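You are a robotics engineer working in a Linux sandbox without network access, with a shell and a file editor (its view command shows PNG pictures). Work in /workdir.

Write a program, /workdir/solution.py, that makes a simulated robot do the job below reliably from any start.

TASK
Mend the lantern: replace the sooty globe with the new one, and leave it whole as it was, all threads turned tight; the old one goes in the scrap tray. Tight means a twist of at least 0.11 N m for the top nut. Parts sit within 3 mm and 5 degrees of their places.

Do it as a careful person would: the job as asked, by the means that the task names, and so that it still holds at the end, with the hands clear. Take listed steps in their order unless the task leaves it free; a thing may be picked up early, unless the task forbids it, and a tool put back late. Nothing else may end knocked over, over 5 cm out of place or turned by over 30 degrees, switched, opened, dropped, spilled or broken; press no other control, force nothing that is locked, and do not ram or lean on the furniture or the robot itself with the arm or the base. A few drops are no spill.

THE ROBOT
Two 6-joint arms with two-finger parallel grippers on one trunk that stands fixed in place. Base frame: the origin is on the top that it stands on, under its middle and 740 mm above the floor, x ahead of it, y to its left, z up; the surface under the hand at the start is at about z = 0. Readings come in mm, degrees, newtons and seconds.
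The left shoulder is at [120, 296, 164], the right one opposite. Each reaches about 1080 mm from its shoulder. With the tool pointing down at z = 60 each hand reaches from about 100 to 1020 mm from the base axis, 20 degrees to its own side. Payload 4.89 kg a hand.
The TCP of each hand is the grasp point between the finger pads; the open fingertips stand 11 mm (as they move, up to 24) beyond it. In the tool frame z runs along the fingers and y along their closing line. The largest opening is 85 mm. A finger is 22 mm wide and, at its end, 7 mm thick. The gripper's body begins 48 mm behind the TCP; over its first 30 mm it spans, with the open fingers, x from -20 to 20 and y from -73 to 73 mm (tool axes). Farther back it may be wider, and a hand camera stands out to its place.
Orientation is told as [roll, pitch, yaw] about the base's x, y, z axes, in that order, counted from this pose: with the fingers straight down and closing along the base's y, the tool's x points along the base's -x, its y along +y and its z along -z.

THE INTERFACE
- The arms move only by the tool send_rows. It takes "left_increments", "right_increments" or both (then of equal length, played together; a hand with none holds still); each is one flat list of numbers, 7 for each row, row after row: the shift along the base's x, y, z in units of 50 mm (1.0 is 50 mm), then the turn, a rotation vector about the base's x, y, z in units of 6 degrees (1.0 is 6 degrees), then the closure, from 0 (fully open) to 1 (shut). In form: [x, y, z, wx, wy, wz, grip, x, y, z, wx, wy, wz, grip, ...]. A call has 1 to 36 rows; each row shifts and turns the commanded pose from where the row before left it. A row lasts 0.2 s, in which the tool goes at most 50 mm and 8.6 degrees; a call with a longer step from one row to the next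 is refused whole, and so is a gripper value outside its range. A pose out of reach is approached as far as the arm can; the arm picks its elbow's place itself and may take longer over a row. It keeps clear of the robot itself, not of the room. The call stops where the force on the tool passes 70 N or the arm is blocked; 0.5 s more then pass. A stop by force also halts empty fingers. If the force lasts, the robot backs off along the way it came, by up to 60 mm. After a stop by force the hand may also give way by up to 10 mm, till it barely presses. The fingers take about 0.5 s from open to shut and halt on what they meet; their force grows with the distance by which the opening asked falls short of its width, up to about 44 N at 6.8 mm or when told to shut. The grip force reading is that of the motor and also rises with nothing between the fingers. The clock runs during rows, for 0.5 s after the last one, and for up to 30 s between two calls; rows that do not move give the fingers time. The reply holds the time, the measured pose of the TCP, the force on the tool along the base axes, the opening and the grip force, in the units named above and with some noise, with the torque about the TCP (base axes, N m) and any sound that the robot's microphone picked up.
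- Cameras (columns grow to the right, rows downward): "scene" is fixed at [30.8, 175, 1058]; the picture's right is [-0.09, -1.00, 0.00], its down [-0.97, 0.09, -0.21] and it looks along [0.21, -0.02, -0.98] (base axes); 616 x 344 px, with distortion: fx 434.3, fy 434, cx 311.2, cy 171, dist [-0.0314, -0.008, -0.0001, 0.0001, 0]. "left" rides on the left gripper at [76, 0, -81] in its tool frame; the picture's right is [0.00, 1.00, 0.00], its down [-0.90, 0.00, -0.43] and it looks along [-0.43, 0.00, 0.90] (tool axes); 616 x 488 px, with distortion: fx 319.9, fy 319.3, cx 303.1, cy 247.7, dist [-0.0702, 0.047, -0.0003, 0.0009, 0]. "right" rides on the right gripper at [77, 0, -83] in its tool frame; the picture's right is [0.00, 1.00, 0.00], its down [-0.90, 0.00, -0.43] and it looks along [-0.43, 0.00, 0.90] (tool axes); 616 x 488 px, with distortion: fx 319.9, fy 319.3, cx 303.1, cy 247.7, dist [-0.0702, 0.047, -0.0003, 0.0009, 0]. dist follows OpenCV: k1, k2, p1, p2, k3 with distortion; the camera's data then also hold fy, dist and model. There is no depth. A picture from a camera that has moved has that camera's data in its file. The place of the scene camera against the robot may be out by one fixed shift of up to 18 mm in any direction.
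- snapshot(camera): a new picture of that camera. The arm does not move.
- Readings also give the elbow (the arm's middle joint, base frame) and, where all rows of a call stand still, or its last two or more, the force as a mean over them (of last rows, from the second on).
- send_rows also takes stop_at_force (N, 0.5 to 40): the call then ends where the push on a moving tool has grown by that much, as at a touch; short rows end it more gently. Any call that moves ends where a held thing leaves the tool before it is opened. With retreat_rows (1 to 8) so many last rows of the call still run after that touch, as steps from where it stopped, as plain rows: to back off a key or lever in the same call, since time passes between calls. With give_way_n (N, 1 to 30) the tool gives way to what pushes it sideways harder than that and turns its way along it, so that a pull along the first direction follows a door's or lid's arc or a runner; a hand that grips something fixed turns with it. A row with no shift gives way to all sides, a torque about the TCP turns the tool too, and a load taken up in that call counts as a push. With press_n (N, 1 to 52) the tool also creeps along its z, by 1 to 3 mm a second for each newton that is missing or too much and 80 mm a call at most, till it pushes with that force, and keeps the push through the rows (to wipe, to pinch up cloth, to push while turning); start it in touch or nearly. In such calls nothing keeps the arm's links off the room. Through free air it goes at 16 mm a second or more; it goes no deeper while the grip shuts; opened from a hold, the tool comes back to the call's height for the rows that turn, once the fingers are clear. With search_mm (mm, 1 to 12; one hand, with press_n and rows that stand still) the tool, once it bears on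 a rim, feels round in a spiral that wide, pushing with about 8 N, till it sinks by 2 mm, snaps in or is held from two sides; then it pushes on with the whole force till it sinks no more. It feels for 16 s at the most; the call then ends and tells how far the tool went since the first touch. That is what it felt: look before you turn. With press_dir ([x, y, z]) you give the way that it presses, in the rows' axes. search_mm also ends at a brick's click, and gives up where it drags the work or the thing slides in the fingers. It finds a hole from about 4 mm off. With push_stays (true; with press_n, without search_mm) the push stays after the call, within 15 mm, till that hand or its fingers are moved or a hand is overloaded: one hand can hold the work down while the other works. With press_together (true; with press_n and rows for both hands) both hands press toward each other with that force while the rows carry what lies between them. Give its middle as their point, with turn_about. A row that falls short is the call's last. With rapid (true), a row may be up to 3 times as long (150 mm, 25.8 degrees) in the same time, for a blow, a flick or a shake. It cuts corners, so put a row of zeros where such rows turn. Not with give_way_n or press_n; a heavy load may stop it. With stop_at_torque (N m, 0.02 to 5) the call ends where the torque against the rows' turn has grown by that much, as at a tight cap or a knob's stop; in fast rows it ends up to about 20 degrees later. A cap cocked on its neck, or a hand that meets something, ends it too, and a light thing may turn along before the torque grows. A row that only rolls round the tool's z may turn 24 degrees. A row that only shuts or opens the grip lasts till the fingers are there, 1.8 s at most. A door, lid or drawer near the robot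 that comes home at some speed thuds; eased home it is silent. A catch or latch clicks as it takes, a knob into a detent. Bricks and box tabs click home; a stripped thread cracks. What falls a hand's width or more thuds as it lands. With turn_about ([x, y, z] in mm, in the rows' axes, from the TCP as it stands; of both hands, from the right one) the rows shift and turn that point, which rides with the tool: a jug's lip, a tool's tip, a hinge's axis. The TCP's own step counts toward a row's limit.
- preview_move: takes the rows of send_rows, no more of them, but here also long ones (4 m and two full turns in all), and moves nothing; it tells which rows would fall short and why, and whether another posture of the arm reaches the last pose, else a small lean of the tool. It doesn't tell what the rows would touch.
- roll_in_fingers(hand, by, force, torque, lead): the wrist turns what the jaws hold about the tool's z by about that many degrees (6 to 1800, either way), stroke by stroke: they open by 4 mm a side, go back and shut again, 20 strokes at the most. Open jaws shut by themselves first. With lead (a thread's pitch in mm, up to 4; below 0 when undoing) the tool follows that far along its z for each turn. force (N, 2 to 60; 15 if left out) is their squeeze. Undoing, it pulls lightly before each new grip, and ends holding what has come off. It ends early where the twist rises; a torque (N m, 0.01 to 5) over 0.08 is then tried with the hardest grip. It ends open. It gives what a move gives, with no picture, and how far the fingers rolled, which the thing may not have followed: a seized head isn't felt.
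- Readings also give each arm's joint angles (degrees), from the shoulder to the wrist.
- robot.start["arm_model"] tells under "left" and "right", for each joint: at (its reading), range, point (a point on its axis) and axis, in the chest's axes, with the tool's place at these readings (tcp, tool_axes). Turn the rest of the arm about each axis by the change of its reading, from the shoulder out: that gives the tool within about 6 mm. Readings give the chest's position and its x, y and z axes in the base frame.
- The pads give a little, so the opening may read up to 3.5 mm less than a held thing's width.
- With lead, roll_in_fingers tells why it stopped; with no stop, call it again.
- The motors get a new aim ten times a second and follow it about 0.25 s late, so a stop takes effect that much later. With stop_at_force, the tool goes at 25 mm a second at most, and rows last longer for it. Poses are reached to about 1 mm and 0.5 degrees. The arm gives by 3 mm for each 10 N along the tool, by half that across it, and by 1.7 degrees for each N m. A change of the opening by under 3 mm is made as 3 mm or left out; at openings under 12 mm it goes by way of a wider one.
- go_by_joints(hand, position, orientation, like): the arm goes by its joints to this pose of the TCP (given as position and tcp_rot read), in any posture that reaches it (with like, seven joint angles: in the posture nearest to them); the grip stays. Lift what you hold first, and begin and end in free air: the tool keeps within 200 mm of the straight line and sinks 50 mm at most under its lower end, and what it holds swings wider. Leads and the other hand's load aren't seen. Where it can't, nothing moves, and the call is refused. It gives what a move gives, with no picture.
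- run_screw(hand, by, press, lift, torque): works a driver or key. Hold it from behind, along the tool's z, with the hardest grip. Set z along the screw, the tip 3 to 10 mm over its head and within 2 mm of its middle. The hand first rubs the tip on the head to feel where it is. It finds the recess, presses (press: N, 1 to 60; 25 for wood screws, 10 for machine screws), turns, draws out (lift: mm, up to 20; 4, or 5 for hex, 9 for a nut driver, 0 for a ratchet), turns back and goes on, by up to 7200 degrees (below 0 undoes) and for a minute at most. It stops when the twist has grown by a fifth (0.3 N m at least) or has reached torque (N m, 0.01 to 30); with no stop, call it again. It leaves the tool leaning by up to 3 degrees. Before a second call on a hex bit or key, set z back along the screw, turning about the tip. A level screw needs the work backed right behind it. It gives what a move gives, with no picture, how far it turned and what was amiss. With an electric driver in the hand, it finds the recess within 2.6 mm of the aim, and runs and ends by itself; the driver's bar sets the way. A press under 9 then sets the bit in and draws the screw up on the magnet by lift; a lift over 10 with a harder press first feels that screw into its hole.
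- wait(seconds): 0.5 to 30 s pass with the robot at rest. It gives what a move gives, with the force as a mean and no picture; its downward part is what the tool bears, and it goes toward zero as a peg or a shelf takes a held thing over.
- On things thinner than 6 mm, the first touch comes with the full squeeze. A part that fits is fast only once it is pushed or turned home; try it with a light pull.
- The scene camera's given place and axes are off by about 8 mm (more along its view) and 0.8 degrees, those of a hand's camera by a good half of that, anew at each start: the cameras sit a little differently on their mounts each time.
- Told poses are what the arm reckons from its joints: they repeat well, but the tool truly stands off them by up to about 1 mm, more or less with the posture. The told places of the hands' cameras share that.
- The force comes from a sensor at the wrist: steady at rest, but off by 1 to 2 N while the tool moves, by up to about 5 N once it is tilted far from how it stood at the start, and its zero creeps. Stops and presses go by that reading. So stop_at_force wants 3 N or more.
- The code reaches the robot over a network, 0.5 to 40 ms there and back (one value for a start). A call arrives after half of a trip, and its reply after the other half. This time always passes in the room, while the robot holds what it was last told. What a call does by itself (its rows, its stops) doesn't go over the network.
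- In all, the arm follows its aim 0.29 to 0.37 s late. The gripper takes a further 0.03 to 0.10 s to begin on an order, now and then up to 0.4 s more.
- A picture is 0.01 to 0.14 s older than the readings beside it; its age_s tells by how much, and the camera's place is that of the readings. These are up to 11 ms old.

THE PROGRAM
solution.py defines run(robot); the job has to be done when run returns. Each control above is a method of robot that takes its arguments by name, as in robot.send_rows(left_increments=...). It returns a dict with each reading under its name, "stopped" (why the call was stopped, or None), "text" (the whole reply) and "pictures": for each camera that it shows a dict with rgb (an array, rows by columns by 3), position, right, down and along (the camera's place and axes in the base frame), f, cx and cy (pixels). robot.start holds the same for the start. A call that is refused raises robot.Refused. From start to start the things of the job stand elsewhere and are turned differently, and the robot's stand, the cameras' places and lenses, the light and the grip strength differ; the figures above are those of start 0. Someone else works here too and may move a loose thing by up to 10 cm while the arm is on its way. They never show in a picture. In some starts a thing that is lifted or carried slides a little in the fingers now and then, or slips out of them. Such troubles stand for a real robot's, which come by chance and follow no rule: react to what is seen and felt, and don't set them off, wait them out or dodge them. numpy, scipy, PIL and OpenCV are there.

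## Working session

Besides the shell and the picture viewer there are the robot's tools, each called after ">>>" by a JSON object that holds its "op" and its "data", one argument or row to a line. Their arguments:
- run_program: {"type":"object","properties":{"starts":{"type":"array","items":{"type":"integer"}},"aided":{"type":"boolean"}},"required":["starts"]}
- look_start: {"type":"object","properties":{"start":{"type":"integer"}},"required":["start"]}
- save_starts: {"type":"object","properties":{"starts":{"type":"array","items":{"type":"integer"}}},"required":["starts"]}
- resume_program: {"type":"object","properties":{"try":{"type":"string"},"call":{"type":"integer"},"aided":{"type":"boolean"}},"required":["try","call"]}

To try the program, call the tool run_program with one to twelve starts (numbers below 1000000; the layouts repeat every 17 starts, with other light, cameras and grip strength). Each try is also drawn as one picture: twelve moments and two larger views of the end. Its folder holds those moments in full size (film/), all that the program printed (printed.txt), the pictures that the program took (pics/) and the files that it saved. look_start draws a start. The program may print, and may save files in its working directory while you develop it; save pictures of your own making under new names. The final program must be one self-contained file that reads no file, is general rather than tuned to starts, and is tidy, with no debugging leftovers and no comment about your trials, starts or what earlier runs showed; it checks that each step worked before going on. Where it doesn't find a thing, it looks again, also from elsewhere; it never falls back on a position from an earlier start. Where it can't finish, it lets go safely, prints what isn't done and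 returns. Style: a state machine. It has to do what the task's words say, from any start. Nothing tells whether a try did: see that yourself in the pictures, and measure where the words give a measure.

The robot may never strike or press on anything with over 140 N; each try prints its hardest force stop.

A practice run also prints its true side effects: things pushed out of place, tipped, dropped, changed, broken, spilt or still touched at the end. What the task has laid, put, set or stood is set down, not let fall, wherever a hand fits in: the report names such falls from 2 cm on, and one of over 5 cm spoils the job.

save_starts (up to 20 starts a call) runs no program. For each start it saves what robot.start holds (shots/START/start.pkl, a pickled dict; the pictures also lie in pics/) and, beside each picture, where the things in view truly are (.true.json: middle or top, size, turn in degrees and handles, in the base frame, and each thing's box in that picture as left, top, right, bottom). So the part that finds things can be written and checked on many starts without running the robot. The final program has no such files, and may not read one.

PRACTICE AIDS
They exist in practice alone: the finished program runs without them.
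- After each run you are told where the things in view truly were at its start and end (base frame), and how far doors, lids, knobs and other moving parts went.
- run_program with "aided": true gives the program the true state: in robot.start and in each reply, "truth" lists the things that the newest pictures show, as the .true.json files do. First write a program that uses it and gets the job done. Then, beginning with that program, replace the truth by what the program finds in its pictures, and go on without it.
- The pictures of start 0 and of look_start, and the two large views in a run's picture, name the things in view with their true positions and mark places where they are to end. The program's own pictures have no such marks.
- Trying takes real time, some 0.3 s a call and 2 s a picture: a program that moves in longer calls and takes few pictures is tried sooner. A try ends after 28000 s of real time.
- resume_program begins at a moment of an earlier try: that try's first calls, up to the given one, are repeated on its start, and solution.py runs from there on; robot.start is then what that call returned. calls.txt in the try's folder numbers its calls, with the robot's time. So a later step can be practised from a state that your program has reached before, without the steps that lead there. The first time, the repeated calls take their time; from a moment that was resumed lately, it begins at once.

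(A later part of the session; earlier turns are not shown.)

```bash
cd /workdir && ls && wc -l src/* && cat src/10_head.py src/20_shapes.py src/30_vision.py
```

```text
ba.py
body.py
build.sh
cam0.py
dev.py
ed.py
lg.py
lib0.py
mont.py
pics
runs
shots
solution.py
src
start0
t1.py
t2.py
t3.py
t4.py
t5.py
t6.py
t7.py
tab2.py
tabulate.py
   54 src/10_head.py
   45 src/20_shapes.py
  261 src/30_vision.py
   88 src/40_search.py
  197 src/50_arm.py
  157 src/60_bench.py
  497 src/70_job.py
   55 src/90_dev.py
 1354 total
"""Mend the lantern: swap the sooty globe for the new one and put everything back tight.

The hand cameras find the parts by fitting their turned outlines to the pictures.  A state
machine takes the lantern apart and builds it up again, checking each step by sight and by feel.
Lengths are in mm, angles in degrees, forces in N, twists in N m; places are in the base frame.
"""
import copy
from dataclasses import dataclass, field
from enum import Enum, auto

import cv2
import numpy as np
from scipy.spatial.transform import Rotation

UP = np.array([0.0, 0.0, 1.0])
TOOL_DOWN = np.diag([-1.0, 1.0, -1.0])


class Trouble(Exception):
    """A step has not worked out."""


def turn(vector):
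    """The matrix of a rotation vector in degrees."""
    return Rotation.from_rotvec(np.asarray(vector, float), degrees=True).as_matrix()


def turn_vector(matrix):
    return Rotation.from_matrix(matrix).as_rotvec(degrees=True)


def heading(angle):
    return np.array([np.cos(np.radians(angle)), np.sin(np.radians(angle)), 0.0])


def at_height(place, z):
    return np.array([place[0], place[1], z], float)


def apart(a, b):
    """The level distance between two places."""
    return float(np.hypot(a[0] - b[0], a[1] - b[1]))


def unit(v):
    return v / np.maximum(np.linalg.norm(v, axis=-1, keepdims=True), 1e-9)


def swing(a, b):
    """The least rotation that takes direction a to direction b, as a vector in degrees."""
    normal = np.cross(a, b)
    return unit(normal) * np.degrees(np.arctan2(np.linalg.norm(normal), np.dot(a, b)))


# ---------------------------------------------------------------------------------------------
# The shapes of the things

@dataclass
class Shape:
    """A turned part with its foot at the origin and its axis along z."""
    profile: list                                # (radius, height), from the foot up
    rings: list = field(default_factory=list)    # (radius, height, kind of edge)
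    walls: list = field(default_factory=list)    # (radius, from height, to height, kind of edge)
    signs: list = field(default_factory=list)    # (mark, height, inner radius, outer radius, weight)

    def __post_init__(self):
        discs = [self.profile[0]]
        for a, b in zip(self.profile, self.profile[1:]):
            discs.extend(np.linspace(a, b, int(abs(b[1] - a[1]) // 3) + 2)[1:])
        self.discs = np.array(discs, float)
        self.radius, self.height = self.discs.max(axis=0)


TANK = Shape(
    profile=[(58, 4.5), (58, 6.5), (54.3, 9), (54.3, 33.5), (51, 38), (27, 55), (27, 77), (33, 81), (34.2, 90),
             (5, 90.1), (5, 97), (11, 107), (11, 124), (3, 136), (3, 192), (2, 194)],
    rings=[(58, 4.5, "blue"), (58, 6.5, "blue"), (54.3, 33.5, "blue"), (34.2, 89.8, "unblue")],
    walls=[(54.3, 10, 30, "blue"), (3, 185, 192, "gold")],
    signs=[("blue", 31, 36, 50, 1.0), ("wood", 0, 68, 80, 0.7)])
GLOBE = Shape(
    profile=[(29.3, 0.9), (29.3, 70)],
    rings=[(27.5, 70, "rim"), (29.3, 0.9, "glass")],
    walls=[(29.3, 5, 55, "glass")],
    signs=[("ridge", 70, 26.3, 29.5, 1.0)])
SOOTY_GLOBE = Shape(profile=GLOBE.profile, rings=[(27.5, 70, "rim")], signs=GLOBE.signs)
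HOOD = Shape(
    profile=[(49.8, 0), (49.8, 1), (33, 13), (20.5, 14), (20.5, 34), (16.3, 39)],
    rings=[(49.8, 0.8, "blue"), (16, 39.7, "crease"), (3.2, 39.8, "hole")],
    signs=[("blue", 4, 24, 48, 1.0), ("wood", 0, 57, 67, 0.7)])
NUT = Shape(
    profile=[(7.5, 0), (7.5, 3), (11.8, 3.1), (12.4, 5), (12.4, 15), (9, 18.5), (4, 20)],
    rings=[(12.4, 15, "gleam"), (11.8, 3.1, "gold")],
    walls=[(12.4, 5, 14, "gold")],
    signs=[("gold", 17, 0, 9, 1.0), ("wood", 0, 26, 40, 1.0)])
RIM_WIDTH = 2.3
TRAY_SIZE = np.array([150.0, 120.0, 25.0])
TRAY_FLOOR = 4.0


# ---------------------------------------------------------------------------------------------
# Pictures

def fingertip(gap):
    """How far the fingertips stand beyond the TCP at this opening."""
    return float(np.interp(gap, [0, 25, 41, 58, 70, 85], [24.4, 24.3, 22.7, 19.6, 16.4, 11.0]))


class View:
    """A picture with its camera's place, which `mount` (shift and turn in its own axes) corrects."""

    def __init__(self, picture, mount, tool):
        self.picture, self.mount, self.tool = picture, mount, tool
        axes = np.array([picture["right"], picture["down"], picture["along"]], float).T
        self.axes = Rotation.from_matrix(axes).as_matrix()
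        self.rgb = cv2.GaussianBlur(np.asarray(picture["rgb"], np.float32), (0, 0), 0.6)
        self.clear = self._beside_fingers()
        self.rgb *= self._white_balance()

    def camera(self, mount=None):
        mount = self.mount if mount is None else mount
        return self.picture["position"] + self.axes @ mount[:3], self.axes @ turn(mount[3:])

    def project(self, points, mount=None):
        eye, axes = self.camera(mount)
        local = (points - eye) @ axes
        depth = np.maximum(local[..., 2], 1e-3)
        x, y = np.clip(local[..., 0] / depth, -2, 2), np.clip(local[..., 1] / depth, -2, 2)
        p = self.picture
        k1, k2, p1, p2, k3 = p.get("dist", (0, 0, 0, 0, 0))
        r2 = x * x + y * y
        gain = 1 + r2 * (k1 + r2 * (k2 + r2 * k3))
        column = p["f"] * (x * gain + 2 * p1 * x * y + p2 * (r2 + 2 * x * x)) + p["cx"]
        row = p.get("fy", p["f"]) * (y * gain + p1 * (r2 + 2 * y * y) + 2 * p2 * x * y) + p["cy"]
        return np.stack([column, row], axis=-1)

    def sample(self, image, pixels):
        pixels = pixels.astype(np.float32)
        return cv2.remap(image, pixels[..., 0], pixels[..., 1], cv2.INTER_LINEAR)

    def without(self, bodies):
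        """The same view, blind where these bodies stand."""
        view = copy.copy(self)
        view.clear = self.clear.copy()
        circle = np.array([heading(angle) for angle in range(0, 360, 15)])
        for body in bodies:
            for shape, z in body.stack:
                local = np.vstack([(radius + 2.5) * circle + (z + height) * UP for radius, height in shape.profile])
                pixels = self.project(body.foot + local @ body.frame().T).round().astype(np.int32)
                cv2.fillConvexPoly(view.clear, cv2.convexHull(pixels), 0)
        return view

    def _beside_fingers(self):
        """1 where the picture shows the room, 0 on the hand's own fingers and at its border."""
        clear = np.zeros(self.rgb.shape[:2], np.uint8)
        clear[3:-3, 3:-3] = 1
        position, axes, gap = self.tool
        tip, inner = fingertip(gap) + 1, gap / 2 - 0.5
        boxes = [((-12, 12), (inner, inner + 9), (tip - 40, tip)),
                 ((-12, 12), (inner + 2, inner + 20), (tip - 55, tip - 17)),
                 ((-21, 21), (inner + 2, inner + 42), (-60, tip - 42)),
                 ((-40, 21), (0, 76), (-60, -46))]
        for xs, ys, zs in boxes:
            for side in (-1, 1):
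                corners = np.array([(x, side * y, z) for x in xs for y in ys for z in zs])
                pixels = self.project(position + corners @ axes.T).round().astype(np.int32)
                cv2.fillConvexPoly(clear, cv2.convexHull(pixels), 0)
        return clear.astype(np.float32)

    def _white_balance(self):
        """Gains that give the wooden top the same colour under any light."""
        pixels = self.rgb[self.clear > 0][::7]
        red, green, blue = pixels.T
        wood = pixels[(red > 1.18 * green) & (red > 1.25 * blue) & (blue > 0.5 * green) & (red > 40)]
        if len(wood) < 500:
            return np.ones(3, np.float32)
        return (WOOD_COLOUR / np.median(wood, axis=0)).astype(np.float32)


WOOD_COLOUR = np.array([140.0, 96.0, 78.0])


def blueness(rgb):
    return (rgb[..., 2] - rgb[..., 0]) / (rgb[..., 2] + rgb[..., 0] + 12)


def goldness(rgb):
    return (rgb[..., 1] - rgb[..., 2]) / (rgb[..., 1] + rgb[..., 2] + 16)


def woodness(rgb):
    red, green, blue = rgb[..., 0], rgb[..., 1], rgb[..., 2]
    return (red > 1.17 * green) & (red > 1.28 * blue) & (goldness(rgb) < 0.25) & (red > 35)


# ---------------------------------------------------------------------------------------------
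# Fitting outlines

@dataclass
class Body:
    """Shapes stacked on one axis, each at its height over the body's foot."""
    stack: list
    foot: np.ndarray
    axis: np.ndarray = field(default_factory=UP.copy)
    support: float = 0.0

    def frame(self):
        return turn(swing(UP, self.axis))

    def moved(self, change):
        """The body shifted by change[:3] and leaned by change[3:5] about its foot."""
        lean = self.frame() @ [change[3], change[4], 0.0]
        return Body(self.stack, self.foot + change[:3], turn(lean) @ self.axis)

    def lean(self):
        return float(np.linalg.norm(swing(UP, self.axis)))

    def blocks(self, eye, points, stack, beyond=False):
        """Which sight lines meet these of its shapes before their point (or also beyond it)."""
        if not stack:
            return np.zeros(len(points), bool)
        discs = np.vstack([shape.discs + [0, z] for shape, z in stack])
        start = (eye - self.foot) @ self.frame()
        way = (points - eye) @ self.frame()
        climb = np.where(np.abs(way[:, 2:]) < 1e-6, 1e-6, way[:, 2:])
        share = (discs[:, 1] - start[2]) / climb
        inside = np.hypot(start[0] + share * way[:, :1], start[1] + share * way[:, 1:2]) < discs[:, 0]
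        return (inside & (share > 0) & (beyond | (share < 0.995))).any(axis=1)


def outline(body, view):
    """The body's edges that the view should show: (kind, points in its axes, pixels, normals, scale)."""
    eye, frame = view.camera()[0], body.frame()
    local_eye = (eye - body.foot) @ frame
    edges = []
    for shape, z in body.stack:
        curves = []
        for radius, height, kind in shape.rings:
            angles = np.linspace(0, 2 * np.pi, int(20 + 1.4 * radius), endpoint=False)
            out = np.stack([np.cos(angles), np.sin(angles), 0 * angles], axis=1)
            curves.append((kind, radius * out + (z + height) * UP, out, np.cross(UP, out)))
        for radius, low, high, kind in shape.walls:
            distance = np.hypot(*local_eye[:2])
            if distance > radius + 15:
                bearing = np.degrees(np.arctan2(local_eye[1], local_eye[0]))
                spread = np.degrees(np.arccos(radius / distance))
                out = np.repeat([heading(bearing - spread), heading(bearing + spread)], 8, axis=0)
                heights = z + np.tile(np.linspace(low, high, 8), 2)
                curves.append((kind, radius * out + heights[:, None] * UP, out, np.tile(UP, (16, 1))))
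        for kind, local, out, along in curves:
            points, out, along = body.foot + local @ frame.T, out @ frame.T, along @ frame.T
            sight = unit(points - eye)
            across = unit(np.cross(along, sight))
            across *= np.sign((across * out).sum(axis=1, keepdims=True))
            pixels = view.project(points)
            tangents = unit(view.project(points + along) - pixels)
            normals = np.stack([tangents[:, 1], -tangents[:, 0]], axis=1)
            scale = ((view.project(points + out) - pixels) * normals).sum(axis=1)
            normals *= np.sign(scale)[:, None]
            beside = points + 0.35 * across
            others = [part for part in body.stack if part[0] is not shape]
            hidden = body.blocks(eye, beside, others, beyond=kind == "blue")
            if kind in ("blue", "gold", "glass"):
                hidden |= body.blocks(eye, beside, [(shape, z)], beyond=True)
            elif kind == "unblue":
                collar = Shape([p for p in shape.profile if p[1] > 60])
                hidden |= body.blocks(eye, beside, [(collar, z)], beyond=True)
            hidden |= view.sample(view.clear, pixels[None])[0] < 1
            if not hidden.all():
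                keep = ~hidden
                edges.append((kind, local[keep], pixels[keep], normals[keep], np.abs(scale[keep])))
    return edges


def find_edges(view, kind, pixels, normals, scale, span):
    """The offset along each normal, within span pixels, of an edge of this kind; NaN for none."""
    offsets = np.arange(-span - 1, span + 1.01, 0.5)
    tangents = np.stack([-normals[:, 1], normals[:, 0]], axis=1)

    def colours(shift):
        line = pixels[:, None] + (offsets + np.reshape(shift, (-1, 1)))[..., None] * normals[:, None]
        return sum(view.sample(view.rgb, line + side * tangents[:, None]) for side in (-1, 0, 1)) / 3

    if kind == "rim":
        half = np.maximum(RIM_WIDTH * scale / 2, 1.0)
        rise = (colours(-half + 0.7) - colours(-half - 0.7))[..., 1:].mean(axis=-1)
        fall = (colours(half - 0.7) - colours(half + 0.7))[..., 1:].mean(axis=-1)
        strength = np.sqrt(np.maximum(rise, 0) * np.maximum(fall, 0))
    else:
        drop, inner, outer = colours(-0.7) - colours(0.7), colours(-2.0), colours(2.0)
        if kind == "blue":
            strength = (drop[..., 2] - drop[..., 0]) * ((blueness(inner) > 0.1) & (blueness(outer) < 0.1))
        elif kind == "unblue":
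            strength = (drop[..., 0] - drop[..., 2]) * ((blueness(inner) < 0.2) & (blueness(outer) > 0.25))
        elif kind == "gold":
            contrast = (goldness(inner) > 0.2) & (goldness(outer) < np.minimum(0.22, goldness(inner) - 0.1))
            strength = np.linalg.norm(drop, axis=-1) * contrast
        elif kind == "gleam":
            strength = (drop[..., 1] - 0.6 * drop[..., 2]) * (goldness(inner) > 0.2)
        elif kind == "glass":
            strength = drop[..., 2] * (blueness(inner) > blueness(outer) + 0.03)
        elif kind == "hole":
            strength = -drop[..., 2] * (inner[..., 2] < 0.5 * outer[..., 2])
        else:
            strength = np.linalg.norm(drop, axis=-1) * ((blueness(inner) > 0.1) & (blueness(outer) > 0.1))
    weight = np.exp(-0.5 * (offsets / (1.2 * span)) ** 2)
    best = 1 + (strength * weight)[:, 1:-1].argmax(axis=1)
    before, peak, after = (strength[np.arange(len(best)), best + i] for i in (-1, 0, 1))
    fine = np.clip(0.5 * (before - after) / np.minimum(before - 2 * peak + after, -1e-6), -1, 1)
    return np.where(peak > 3.0, offsets[best] + 0.5 * fine, np.nan)


ON_TABLE = np.array([30.0, 30.0, 0.0, 0.0, 0.0])
MOUNT_DOUBT = np.array([4.0, 4.0, 10.0, 0.5, 0.5, 0.5])


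def fit(body, views, doubt=ON_TABLE, spans=(9, 5, 3, 2), calibrate=False):
    """The body moved to where its outline lies on the views' edges, with the share that does.

    doubt tells how far its foot (x, y, z) and lean may be off.  With calibrate, the mount that
    the views share is corrected as well.
    """
    doubt = np.concatenate([doubt, MOUNT_DOUBT if calibrate else np.zeros(6)])
    free = np.flatnonzero(doubt)
    change = np.zeros(11)
    change[5:] = views[0].mount if calibrate else 0
    misses, expected = np.zeros(0), 0
    for span in spans:
        matches, expected = [], 0
        for view in views:
            for kind, local, pixels, normals, scale in outline(body.moved(change), view):
                offsets = find_edges(view, kind, pixels, normals, scale, span)
                ok = np.isfinite(offsets)
                expected += len(ok)
                matches.append((view, local[ok], pixels[ok] + offsets[ok, None] * normals[ok], normals[ok]))
        if sum(len(match[1]) for match in matches) < 8:
            return Body(body.stack, body.foot, body.axis, 0.0)

        def residuals(x):
            frame = body.frame() @ turn([x[3], x[4], 0.0])
            mount = x[5:] if calibrate else None
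            return np.concatenate([
                ((view.project(body.foot + x[:3] + local @ frame.T, mount) - found) * normals).sum(axis=1)
                for view, local, found, normals in matches])

        misses = residuals(change)
        slopes = np.stack([(residuals(change + 0.01 * np.eye(11)[i]) - misses) / 0.01 for i in free], axis=1)
        step = np.zeros(len(free))
        for width in (span, span / 2, span / 3, span / 4, span / 4):
            weights = 1 / (1 + ((misses + slopes @ step) / width) ** 2)
            normal = slopes.T @ (slopes * weights[:, None]) + np.diag(doubt[free] ** -2.0)
            step = -np.linalg.solve(normal, slopes.T @ (misses * weights) + change[free] / doubt[free] ** 2)
        change[free] += step
        misses = misses + slopes @ step
        if calibrate:
            views[0].mount[:] = change[5:]
    found = body.moved(change)
    found.support = float((np.abs(misses) < 1.0).sum() / max(expected, 20))
    return found
```

```bash
cd /workdir && cat src/40_search.py src/50_arm.py
```

```text
# ---------------------------------------------------------------------------------------------
# Searching

WORK_AREA = (np.array([-100.0, -520.0]), np.array([700.0, 760.0]))


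def area_round(place, reach):
    return place[:2] - reach, place[:2] + reach


class Chart:
    """A level grid over an area, on which views are laid out as seen from above."""

    def __init__(self, area, cell):
        self.cell = cell
        x, y = (np.arange(low, high, cell) for low, high in zip(*area))
        self.places = np.stack([*np.meshgrid(x, y, indexing="ij"), np.zeros((len(x), len(y)))], axis=-1)

    def mark(self, view, name, z):
        """How strongly each cell at height z shows the mark (0 to 1), and whether it is in view."""
        pixels = view.project(self.places + z * UP)
        rgb, seen = view.sample(view.rgb, pixels), view.sample(view.clear, pixels)
        if name == "ridge":
            light = rgb[..., 1:].mean(axis=-1)
            shown = np.clip((light - cv2.medianBlur(light.clip(0, 255).astype(np.uint8), 7)) / 15, 0, 1)
        else:
            shown = {"blue": lambda: blueness(rgb) > 0.2, "gold": lambda: goldness(rgb) > 0.25,
                     "wood": lambda: woodness(rgb),
                     "grey": lambda: (np.abs(blueness(rgb) - 0.02) < 0.15) & (rgb[..., 1] > 30)}[name]()
        return shown * seen, seen

    def offsets(self, reach):
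        steps = self.cell * np.arange(-int(reach / self.cell), int(reach / self.cell) + 1)
        return np.meshgrid(steps, steps, indexing="ij")

    @staticmethod
    def share(marked, patch, least_seen=0.5):
        """For each cell, the marked share of the patch round it; 0 where too little is in view."""
        patch = patch.astype(np.float32) / patch.sum()
        shown, seen = (cv2.filter2D(m.astype(np.float32), -1, patch, borderType=cv2.BORDER_CONSTANT)
                       for m in marked)
        return np.clip(shown / np.maximum(seen, least_seen), 0, 1)

    def peaks(self, score, count, least, spacing=25):
        score, found = score.copy(), []
        while len(found) < count and score.max() > least:
            found.append(self.places[np.unravel_index(score.argmax(), score.shape)])
            score[np.linalg.norm(self.places - found[-1], axis=-1) < spacing] = 0
        return found


def candidates(view, stack, area, z=0.0):
    """The likeliest places in the area for these stacked shapes, standing at height z."""
    chart, places = Chart(area, 2.0), []
    for shape, level in stack:
        score = 1.0
        for name, height, inner, outer, weight in shape.signs:
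            radius = np.hypot(*chart.offsets(outer))
            ring = (radius >= inner) & (radius <= outer)
            score = score * chart.share(chart.mark(view, name, z + level + height), ring, 0.7) ** weight
        places += [at_height(place, z) for place in chart.peaks(score, 3, 0.3)]
    return places


def find_tray(view, area):
    """The middle of the grey oblong on the wood, and how well the view shows one."""
    chart = Chart(area, 4.0)
    grey, wood = chart.mark(view, "grey", TRAY_SIZE[2] - 5), chart.mark(view, "wood", TRAY_SIZE[2] - 5)
    x, y = chart.offsets(130)
    best, place = 0.0, None
    for angle in range(0, 180, 6):
        c, s, _ = heading(angle)
        beyond = np.maximum(np.abs(c * x + s * y) - TRAY_SIZE[0] / 2, np.abs(c * y - s * x) - TRAY_SIZE[1] / 2)
        score = chart.share(grey, (beyond < 0) & (beyond > -25), 0.6)
        score *= chart.share(wood, (beyond > 4) & (beyond < 24), 0.6)
        if score.max() > best:
            best, place = float(score.max()), chart.peaks(score, 1, 0.0)[0]
    return place, best


def bare_wood(views, chart):
    """The cells in which some view shows the bare top."""
    bare = np.zeros(chart.places.shape[:2], bool)
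    for view in views:
        bare |= cv2.erode(chart.mark(view, "wood", 0)[0], np.ones((2, 2), np.uint8)) > 0.9
    return bare


# ---------------------------------------------------------------------------------------------
# The arms

ROW_SHIFT, ROW_TURN, MOST_ROWS = 50.0, 6.0, 36
TRAVEL_FLOOR = 295.0   # nothing on the table stands as high as this
TOUCH = 3.5
HAND = np.array(       # balls (x, y, z, radius) that cover the open hand, in tool axes
    [(0, side * y, z, r) for side in (-1, 1) for y, z, r in ((44, 5, 13), (52, -25, 20), (52, -60, 23))]
    + [(0, 0, -72, 24), (0, 0, -115, 40), (0, 0, -160, 42), (0, 0, -200, 45), (0, 0, -242, 55),
       (80, 0, -90, 32), (50, 0, -125, 25)], float)


@dataclass
class Pose:
    """A pose of the TCP: its yaw runs on past half a turn, and its lean is a level rotation vector."""
    position: np.ndarray
    yaw: float
    lean: np.ndarray = field(default_factory=lambda: np.zeros(3))

    def axes(self):
        return turn(self.lean) @ turn(self.yaw * UP) @ TOOL_DOWN

    def at(self, z):
        return Pose(at_height(self.position, z), self.yaw, self.lean)

    def moved(self, shift=0.0, yaw=0.0):
        return Pose(self.position + shift, self.yaw + yaw, self.lean)

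    def toward(self, other, share):
        return Pose(*(a + share * (b - a) for a, b in
                      ((self.position, other.position), (self.yaw, other.yaw), (self.lean, other.lean))))

    def angle_to(self, other):
        return abs(other.yaw - self.yaw) + float(np.linalg.norm(other.lean - self.lean))

    def distance_to(self, other):
        return float(np.linalg.norm(other.position - self.position))


class Arm:
    """One arm: `aim` is the pose last asked of it, `pose` the one it reports."""

    def __init__(self, robot, side):
        self.robot, self.side = robot, side
        self.base = at_height(robot.start["arm_model"][side]["point"][0], 0)
        self.outward = np.sign(self.base[1])
        self.home = Pose(np.array([370.0, 440.0 * self.outward, 400.0]), 0.0)
        self.mount, self.calibrated = np.zeros(6), False
        self.closure = 0.0
        self.load = None   # what it holds, as a Body in tool axes
        self.aim = self.home
        self._read(robot.start)
        self.aim = self.pose

    def _read(self, reply):
        def reading(name):
            return np.array(reply[f"{self.side}_{name}"], float)

        rotation = Rotation.from_euler("xyz", reading("tcp_rot"), degrees=True).as_matrix()
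        lean = swing(UP, rotation @ UP)
        yaw = turn_vector(turn(-lean) @ rotation)[2]
        self.pose = Pose(reading("position"), self.aim.yaw + (yaw - self.aim.yaw + 180) % 360 - 180, lean)
        self.force, self.twist = reading("force"), float(reading("ft_torque")[2])
        self.gap, self.squeeze = float(reading("finger_gap")), float(reading("finger_force"))

    def look(self):
        picture = self.robot.snapshot(camera=self.side)["pictures"][self.side]
        return View(picture, self.mount, (self.pose.position, self.pose.axes(), self.gap))

    # What it holds

    def carried(self, pose=None):
        """The load as a body in the base frame."""
        pose = pose or self.pose
        return Body(self.load.stack, pose.position + pose.axes() @ self.load.foot, pose.axes() @ self.load.axis)

    def carry(self, body):
        axes = self.pose.axes()
        self.load = Body(body.stack, (body.foot - self.pose.position) @ axes, body.axis @ axes)

    def pose_for(self, foot, yaw):
        """The pose in which the load stands upright with its foot at this place."""
        lean = swing(self.carried(Pose(foot, yaw)).axis, UP)
        return Pose(foot - Pose(foot, yaw, lean).axes() @ self.load.foot, yaw, lean)

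    def travel_height(self):
        return TRAVEL_FLOOR + (max(self.load.foot[2], 25.0) if self.load else 25.0)

    # Its own shape

    def bearing(self, place):
        """The way that the arm points when its hand hangs over this place."""
        x, y, _ = place - self.base
        sidestep = np.arcsin(min(134 / np.hypot(x, y), 1.0))
        return float(np.degrees(np.arctan2(y, x) + self.outward * sidestep))

    def balls(self, pose):
        """Balls that cover the hand and the wrist in this pose."""
        bearing = self.bearing(pose.position)
        wrist = pose.position + 242 * UP - 100 * heading(bearing)
        wrists = [wrist + reach * heading(bearing + 90 * self.outward) for reach in (0, 70, 140)]
        centres = np.vstack([pose.position + HAND[:, :3] @ pose.axes().T, wrists])
        return np.column_stack([centres, np.append(HAND[:, 3], [55, 55, 60])])

    # Moving

    def _rows(self, path):
        rows = []
        for a, b in zip([self.aim] + path, path):
            rows += [*(b.position - a.position) / ROW_SHIFT, *turn_vector(b.axes() @ a.axes().T) / ROW_TURN,
                     self.closure]
        return {f"{self.side}_increments": [float(number) for number in rows]}

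    def _divide(self, poses, step, angle):
        path = []
        for a, b in zip([self.aim] + poses, poses):
            count = int(max(a.distance_to(b) / step, a.angle_to(b) / angle)) + 1
            path += [a.toward(b, (i + 1) / count) for i in range(count)]
        return path

    def _route(self, pose):
        """Up, round the arm's base at a safe height, and down to the pose."""
        z = max(self.travel_height(), pose.position[2])
        start, end = self.aim.at(max(z, self.aim.position[2])), pose.at(z)
        ways = np.array([start.position, end.position])[:, :2] - self.base[:2]
        reaches, angles = np.hypot(*ways.T), np.degrees(np.arctan2(ways[:, 1], ways[:, 0]))
        route = []
        for share in np.linspace(0, 1, int(abs(angles[1] - angles[0]) / 20) + 2):
            on_line = start.toward(end, share)
            place = self.base + np.interp(share, (0, 1), reaches) * heading(np.interp(share, (0, 1), angles))
            route.append(Pose(at_height(place, on_line.position[2]), on_line.yaw, on_line.lean))
        return route + [pose]

    def can_reach(self, *poses):
        """Whether the arm gets to the first pose by the safe route, and from there to the others."""
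        path = self._divide(self._route(poses[0]) + list(poses[1:]), 500, 90)
        try:
            return "short" not in self.robot.preview_move(**self._rows(path))["text"]
        except self.robot.Refused:
            return False

    def move(self, *poses, step=40.0, angle=8.0, **guards):
        """Go through the poses by step mm or angle degrees a row; tell whether it was stopped."""
        path = self._divide(list(poses), step, angle)
        path.append(path[-1])
        stopped = False
        while path and not stopped:
            part, path = path[:MOST_ROWS], path[MOST_ROWS:]
            reply = self.robot.send_rows(**self._rows(part), **guards)
            stopped = bool(reply["stopped"])
            self.aim = part[-1]
            self._read(reply)
        if stopped or "press_n" in guards:
            self.aim = Pose(at_height(self.aim.position, self.pose.position[2]), self.pose.yaw, self.aim.lean)
        if self.aim.distance_to(self.pose) > 2.0 or self.aim.angle_to(self.pose) > 2.0:
            self.aim = self.pose
        return stopped

    def go(self, *poses, **pace):
        """Move through free air, and make sure of arriving."""
        for way in (poses, poses[-1:]):
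            if self.move(*way, **pace):
                raise Trouble(f"the {self.side} hand was stopped on its way")
            if self.pose.distance_to(poses[-1]) <= 2.0 and self.pose.angle_to(poses[-1]) <= 2.0:
                return
        raise Trouble(f"the {self.side} hand falls short")

    def settle(self, pose):
        """Make a short move, and take up what is left of the miss."""
        self.move(pose)
        for _ in range(2):
            if self.pose.distance_to(pose) > 0.7:
                self.aim = Pose(self.pose.position, self.aim.yaw, self.aim.lean)
                self.move(pose)

    def rise(self):
        if self.aim.position[2] < self.travel_height() - 1:
            self.go(self.aim.at(self.travel_height()))

    def travel(self, pose):
        self.rise()
        if self.aim.distance_to(pose) > 0.5 or self.aim.angle_to(pose) > 0.5:
            self.go(*self._route(pose), step=30.0 if self.load else 45.0)

    def feel(self, z, step, force=TOUCH):
        """Go straight up or down to this height; tell whether something was met first."""
        return self.move(self.aim.at(z), step=step, stop_at_force=force)

    def grip(self, closure):
        self.closure = closure
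        self.move(self.aim)

    def let_go(self):
        self.load = None
        self.grip(0.0)
```

```bash
cd /workdir && cat src/60_bench.py src/90_dev.py; cat build.sh lg.py dev.py ed.py
```

```text
# ---------------------------------------------------------------------------------------------
# What stands where

class Where(Enum):
    TABLE = auto()
    LANTERN = auto()
    TRAY = auto()
    HAND = auto()
    LOST = auto()


@dataclass(eq=False)
class Thing:
    name: str
    shape: Shape
    where: Where
    seat: float = 0.0      # height of its foot on the lantern
    grip: float = 0.0      # height of the TCP over its foot when it is held
    width: float = 0.0     # opening at which it is held
    closure: float = 0.0
    place: np.ndarray = None


SURE, LIKELY = 0.6, 0.35   # shares of an outline that lie on edges of the picture
TALLEST = 270.0
MAST = np.array(           # upright columns (x, y, radius, top) that cover the camera mast
    [(0, 0, 50, 45), (-15, 0, 28, 900), (57, 17, 10, 132), (57, -17, 10, 132)]
    + [(x, 0, 27, 132) for x in range(-85, 41, 25)], float)


class Bench:
    """The robot's knowledge of the table."""

    def __init__(self):
        self.tank = Thing("lantern", TANK, Where.TABLE)
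        self.nut = Thing("top nut", NUT, Where.LANTERN, 184, 27, 25, 0.77)
        self.hood = Thing("hood", HOOD, Where.LANTERN, 145, 41, 41, 0.57)
        self.old = Thing("sooty globe", SOOTY_GLOBE, Where.LANTERN, 84, 73, 56, 0.385)
        self.new = Thing("new globe", GLOBE, Where.TABLE, 84, 73, 56, 0.385)
        self.parts = [self.old, self.new, self.hood, self.nut]
        self.tray = None
        self.chart = Chart(WORK_AREA, 5.0)
        self.bare = None
        self.strangers = np.zeros((0, 4))

    def on_table(self):
        return [thing for thing in [self.tank] + self.parts if thing.where is Where.TABLE]

    def standing(self):
        things = self.on_table() + [part for part in self.parts if part.where is Where.TRAY]
        return [thing for thing in things if thing.place is not None]

    def stack(self, thing):
        riders = [part for part in self.parts if part.where is Where.LANTERN and thing is self.tank]
        return [(thing.shape, 0)] + [(part.shape, part.seat) for part in riders]

    def body(self, thing):
        return Body(self.stack(thing), thing.place)

    def bearer(self, part):
        """The thing whose place tells where the part is."""
        return self.tank if part.where is Where.LANTERN else part

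    def foot(self, part):
        return self.tank.place + part.seat * UP if part.where is Where.LANTERN else part.place

    def alone(self, thing, view):
        """The view, blind to the other things."""
        return view.without([self.body(other) for other in self.standing() if other is not thing])

    # Finding things

    def sight(self, thing, view):
        """Find the thing near its last place; tell how far it is from there."""
        view = self.alone(thing, view)
        body = fit(self.body(thing), [view])
        if body.support < SURE:
            places = candidates(view, body.stack, area_round(thing.place, 200), thing.place[2])
            bodies = [body] + [fit(Body(body.stack, place), [view]) for place in places]
            body = max(bodies, key=lambda b: b.support)
        if body.support < LIKELY:
            raise Trouble(f"the {thing.name} is not where it was")
        shift, thing.place = apart(body.foot, thing.place), body.foot
        return shift

    def search(self, thing, views):
        """Find the thing anywhere on the table; tell whether that worked."""
        doubt, sightings = np.array([30.0, 30.0, 6.0, 0.0, 0.0]), []
        for view in views:
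            view = self.alone(thing, view)
            bodies = [fit(Body(self.stack(thing), place), [view], doubt, (9, 6, 4, 3, 2, 2))
                      for place in candidates(view, self.stack(thing), WORK_AREA)]
            best = max(bodies, key=lambda body: body.support, default=None)
            if best and best.support > LIKELY:
                sightings.append((at_height(best.foot, 0), best.support))
        thing.place = agreed(sightings, SURE)
        return thing.place is not None

    def search_tray(self, views):
        self.tray = agreed([s for s in (find_tray(view, WORK_AREA) for view in views) if s[1] > 0.8], 0.85)
        return self.tray is not None

    def map_table(self, views):
        """Note where the top is bare; whatever else stands ahead of the robot counts as tall."""
        self.bare = bare_wood(views, self.chart)
        places = self.chart.places
        strange = ~self.bare & (places[..., 0] > 170)
        known = [(thing.place, thing.shape.radius + 30) for thing in self.standing()] + [(self.tray, 115)]
        for place, radius in known:
            strange &= np.hypot(*(places[..., :2] - place[:2]).transpose(2, 0, 1)) > radius
        strange = cv2.morphologyEx(strange.astype(np.uint8), cv2.MORPH_OPEN, np.ones((5, 5), np.uint8))
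        rim = places[cv2.morphologyEx(strange, cv2.MORPH_GRADIENT, np.ones((2, 2), np.uint8)) > 0][::2]
        self.strangers = np.column_stack([rim[:, :2], np.full((len(rim), 2), (5.0, TALLEST))])

    # Room to work in

    def columns(self, but=None):
        """Upright columns (x, y, radius, top) that cover all but one thing."""
        columns = [(*self.tray[:2], np.hypot(*TRAY_SIZE[:2]) / 2, TRAY_SIZE[2])]
        for thing in self.standing():
            if thing is not but:
                columns += [(*thing.place[:2], shape.radius, thing.place[2] + z + shape.height)
                            for shape, z in self.stack(thing)]
        return np.vstack([columns, MAST, self.strangers])

    def clearance(self, balls, but=None):
        columns = self.columns(but)
        level = np.linalg.norm(balls[:, None, :2] - columns[:, :2], axis=-1) - columns[:, 2]
        above = balls[:, 2:3] - columns[:, 3]
        gaps = np.where(above > 0, np.hypot(np.maximum(level, 0), above), level)
        return float((gaps - balls[:, 3:]).min())

    def free_spots(self, part, arms):
        """Bare places with room round them, the best first."""
        places = self.chart.places
        room = cv2.distanceTransform(np.pad(self.bare, 1).astype(np.uint8), cv2.DIST_L2, 5)[1:-1, 1:-1]
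        room *= self.chart.cell
        for x, y, radius, top in self.columns():
            if top != TALLEST:
                room = np.minimum(room, np.linalg.norm(places - [x, y, 0], axis=-1) - radius - 0.1 * min(top, 300))
        score = np.minimum(room, 110) - 0.1 * np.linalg.norm(places - self.tank.place, axis=-1) + 200
        score[room < part.shape.radius + 25] = 0
        for arm in arms:
            reach = np.linalg.norm(places - arm.base, axis=-1)
            score[(reach < 300) | (reach > 640)] = 0
        return self.chart.peaks(score, 12, 0.0, 60)


def agreed(sightings, least):
    """The place on which most of the (place, weight) sightings agree, if they weigh enough."""
    groups = [[s for s in sightings if apart(s[0], place) < 25] for place, _ in sightings]
    best = max(groups, key=lambda group: sum(weight for _, weight in group), default=[])
    if sum(weight for _, weight in best) < least:
        return None
    return np.average([place for place, _ in best], axis=0, weights=[weight for _, weight in best])




# ---- development only ----
import pickle as _pickle, sys as _sys, time as _time, traceback as _tb
np.set_printoptions(precision=2, suppress=True, linewidth=200)
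_LOG, _TXT = [], []
def note(*a):
    _TXT.append("      * " + " ".join(f"{x:.2f}" if isinstance(x, float) else str(x) for x in a))
_print = print
def print(*a):
    note("PRINT", *a); _print(*a)
class _Spy:
    def __init__(s, r):
        s._r, s.start, s.Refused = r, r.start, r.Refused
        _LOG.append(("start", {}, s._slim(r.start)))
    def _slim(s, r):
        r = dict(r); r["pictures"] = {k: {a: b for a, b in p.items() if a != "rgb"} for k, p in (r.get("pictures") or {}).items()}
        return r
    def __getattr__(s, name):
        def call(**k):
            f, who = _sys._getframe(1), []
            while f and f.f_code.co_name != "run":
                if not f.f_code.co_name.startswith("<"): who.append(f.f_code.co_name)
                f = f.f_back
            try: r = getattr(s._r, name)(**k)
            except s.Refused as e:
                _LOG.append((name, k, str(e))); note("REFUSED", name, e); raise
            _LOG.append((name, k, s._slim(r)))
            who = "/".join(who[::-1]); n = len(_LOG) - 1
            h = k.get("camera") or ("left" if "left_increments" in k else "right")
            if name == "send_rows":
                g = {a: b for a, b in k.items() if "incr" not in a}
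                _TXT.append(f"{n} {r['time']} {who} {h[0]} x{len(k[h+'_increments'])//7} {g or ''} {r[h+'_position']} {r[h+'_tcp_rot']} F{r[h+'_force']} T{r[h+'_ft_torque'][2]} g{r[h+'_finger_gap']}/{r[h+'_finger_force']} " + (str(r["stopped"])[:150] if r["stopped"] else "") + " ".join(l for l in r["text"].split("\n") if "sound" in l or "heard" in l))
            elif name == "snapshot":
                _TXT.append(f"{n} {who} SNAP {h} " + " ".join(f"{t['name'].split()[-1] if 'globe' not in t['name'] else t['name'][:3]}{[round(v,1) for v in t['centre']]}y{t['yaw']:.0f}t{t['tilt']}" for t in r.get("truth") or [] if "centre" in t and "leaf" not in t["name"]))
            elif "short" in r["text"]:
                _TXT.append(f"{n} {who} PREVIEW {r['text'][:200]}")
            return r
        return call
MOST_TROUBLES = 3
_fit = fit
def fit(body, views, *a, **k):
    b = _fit(body, views, *a, **k); who = _sys._getframe(1)
    who = who.f_back.f_code.co_name if who.f_code.co_name.startswith("<") else who.f_code.co_name
    if who not in ("search", "sight") or b.support > 0.3 or _sys._getframe(1).f_code.co_name == "sight":
        note("fit", who, len(body.stack), int(body.stack[0][0].radius), b.foot, "d", b.foot - body.foot, "lean", swing(UP, b.axis)[:2], "sup", b.support, *(["mount", views[0].mount] if k.get("calibrate") else []))
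    return b
def run(robot):
    t = _time.time()
    try: Job(_Spy(robot)).run()
    except Exception:
        note(_tb.format_exc()); raise
    finally:
        open("log.txt", "w").write("\n".join(_TXT) + "\n"); _pickle.dump(_LOG, open("log.pkl", "wb"))
        _print(len(_LOG), "calls", round(_time.time() - t), "s")
#!/bin/bash
cd /workdir
if [ "$1" = final ]; then cat src/[1-7]*.py | grep -v '^ *note(' > solution.py; else cat src/[1-9]*.py > solution.py; fi
python -c "import ast;ast.parse(open('solution.py').read())" && wc -l solution.py
import sys,re,glob
d=glob.glob(f'/workdir/runs/{sys.argv[1]}*')[0]; a=int(sys.argv[2]) if len(sys.argv)>2 else 0; b=int(sys.argv[3]) if len(sys.argv)>3 else 10**6
n=0; seen={}
for l in open(d+'/log.txt'):
    l=l.rstrip()
    m=re.match(r'(\d+) ',l)
    if m: n=int(m[1])
    if ' SNAP ' in l:
        h,t=l.split(' SNAP '); items=re.findall(r'(\w+)(\[[^]]*\]y-?\d+t\d+)',t)
        ch=[k+v.replace('.0','').replace(' ','') for k,v in items if seen.get(k)!=v]; seen.update(items)
        l=h.split()[0]+' '+h.split()[1].split('/')[0]+'..'+h.split('/')[-2][-9:]+' SNAP '+' '.join(ch)
    if not a<=n<=b: continue
    if '* fit' in l:
        s=float(l.split('sup ')[1].split()[0])
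        if s<0.3 and 'd [' in l and 'look_past' not in l: continue
        l=l.replace('lean [0. 0.] ','').replace('      * fit','  *')
    l=re.sub(r'stopped in row (\d+).*?: the (\w+ \w+).*',r'STOP \1 \2',l)
    l=l.replace('/move ',' ').replace('stop_at_force','saf').replace('stop_at_torque','sat').replace("'",'').replace(', ',',').replace('/travel/go','/tr')
    l=re.sub(r'^(\d+) [\d.]+ (\w+)/(?:\w+/)+(\w+/\w+) ',r'\1 \2../\3 ',l)
    l=re.sub(r' +',' ',l)
    print(l[:int(sys.argv[4]) if len(sys.argv)>4 else 170])
import glob,pickle,json,numpy as np,cv2
for f in sorted(glob.glob('/workdir/src/[1-4]*.py')): exec(compile(open(f).read(),f,'exec'))
def rpy(r,p,y): return Rotation.from_euler('xyz',[r,p,y],degrees=True).as_matrix()@TOOL_DOWN
def mkview(d,mount): return View(d['pic'],mount,(np.array(d['pos']),rpy(*d['rot']),d['gap']))
def tru(d,name):
    t=[t for t in d['truth'] or [] if t['name']==name and 'centre' in t]
    return np.array(t[0]['centre']) if t else None
COL=dict(gleam=(0,128,255),blue=(0,255,255),unblue=(255,0,255),gold=(0,0,255),glass=(0,255,0),rim=(0,255,0),hole=(255,255,255),crease=(255,255,0))
def draw(view,bodies,size=420,pad=20):
    es=[e for b in bodies for e in outline(b,view)]
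    if not es: return np.zeros((size,size,3),np.uint8)
    px=np.vstack([e[2] for e in es]); c=(px.min(0)+px.max(0))/2; w=(px.max(0)-px.min(0)).max()/2+pad; s=size/(2*w)
    M=np.array([[-s,0,size/2+s*c[0]],[0,-s,size/2+s*c[1]]])
    im=cv2.warpAffine(np.clip(view.rgb*(0.6+0.4*view.clear[...,None]),0,255).astype(np.uint8)[:,:,::-1],M,(size,size),flags=cv2.INTER_CUBIC)
    for kind,loc,p,n,sc in es:
        o=find_edges(view,kind,p,n,sc,2)
        for q,oo in zip(p,o):
            q=M@[q[0],q[1],1]; good=np.isfinite(oo) and abs(oo)<1
            cv2.circle(im,(int(q[0]*16),int(q[1]*16)),16 if good else 32,COL[kind] if good else (0,0,0),-1 if good else 1,cv2.LINE_AA,4)
    return im
def grid(ims,cols,out='/workdir/pics/m.png'):
    ims=list(ims)
    while len(ims)%cols: ims.append(np.zeros_like(ims[0]))
    cv2.imwrite(out,np.vstack([np.hstack(ims[j:j+cols]) for j in range(0,len(ims),cols)]))
WHOLE=[(TANK,0),(SOOTY_GLOBE,84),(HOOD,145),(NUT,184)]
np.set_printoptions(precision=2,suppress=True,linewidth=200)
import os,re
class Try:
    """snapshots of a try, by call number"""
    def __init__(s,name):
        s.dir=glob.glob(f'/workdir/runs/{name}*')[0]; s.log=pickle.load(open(s.dir+'/log.pkl','rb'))
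        files=sorted([f for f in glob.glob(s.dir+'/pics/*.png') if not os.path.basename(f).startswith('000')],key=lambda f:int(os.path.basename(f).split('_')[0]))
        s.snaps={}; last=dict(s.log[0][2]); i=0
        s.who={int(l.split()[0]):l.split()[1] for l in open(s.dir+'/log.txt') if ' SNAP ' in l}
        for n,(name,k,r) in enumerate(s.log):
            if isinstance(r,str): continue
            if name=='snapshot':
                c=k['camera']
                if i<len(files):
                    assert c in files[i],(n,files[i])
                    s.snaps[n]=dict(file=files[i],cam=c,pic=r['pictures'][c],truth=r.get('truth'),pos=last[c+'_position'],rot=last[c+'_tcp_rot'],gap=last[c+'_finger_gap'])
                i+=1
            elif name!='preview_move': last.update(r)
    def d(s,n):
        d=s.snaps[n]
        if 'rgb' not in d['pic']: d['pic']['rgb']=cv2.imread(d['file'])[:,:,::-1].copy()
        return d
    def view(s,n,mount=None): return mkview(s.d(n),np.zeros(6) if mount is None else mount)
    def rgb(s,n,scale=1.0): return cv2.resize(s.d(n)['pic']['rgb'][::-1,::-1,::-1].copy(),None,fx=scale,fy=scale,interpolation=cv2.INTER_AREA)
def sub(p,*pairs):
    p='/workdir/src/'+p; s=open(p).read()
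    for a,b in zip(pairs[::2],pairs[1::2]):
        assert s.count(a)==1,(p,s.count(a),a)
        s=s.replace(a,b)
    open(p,'w').write(s)
```

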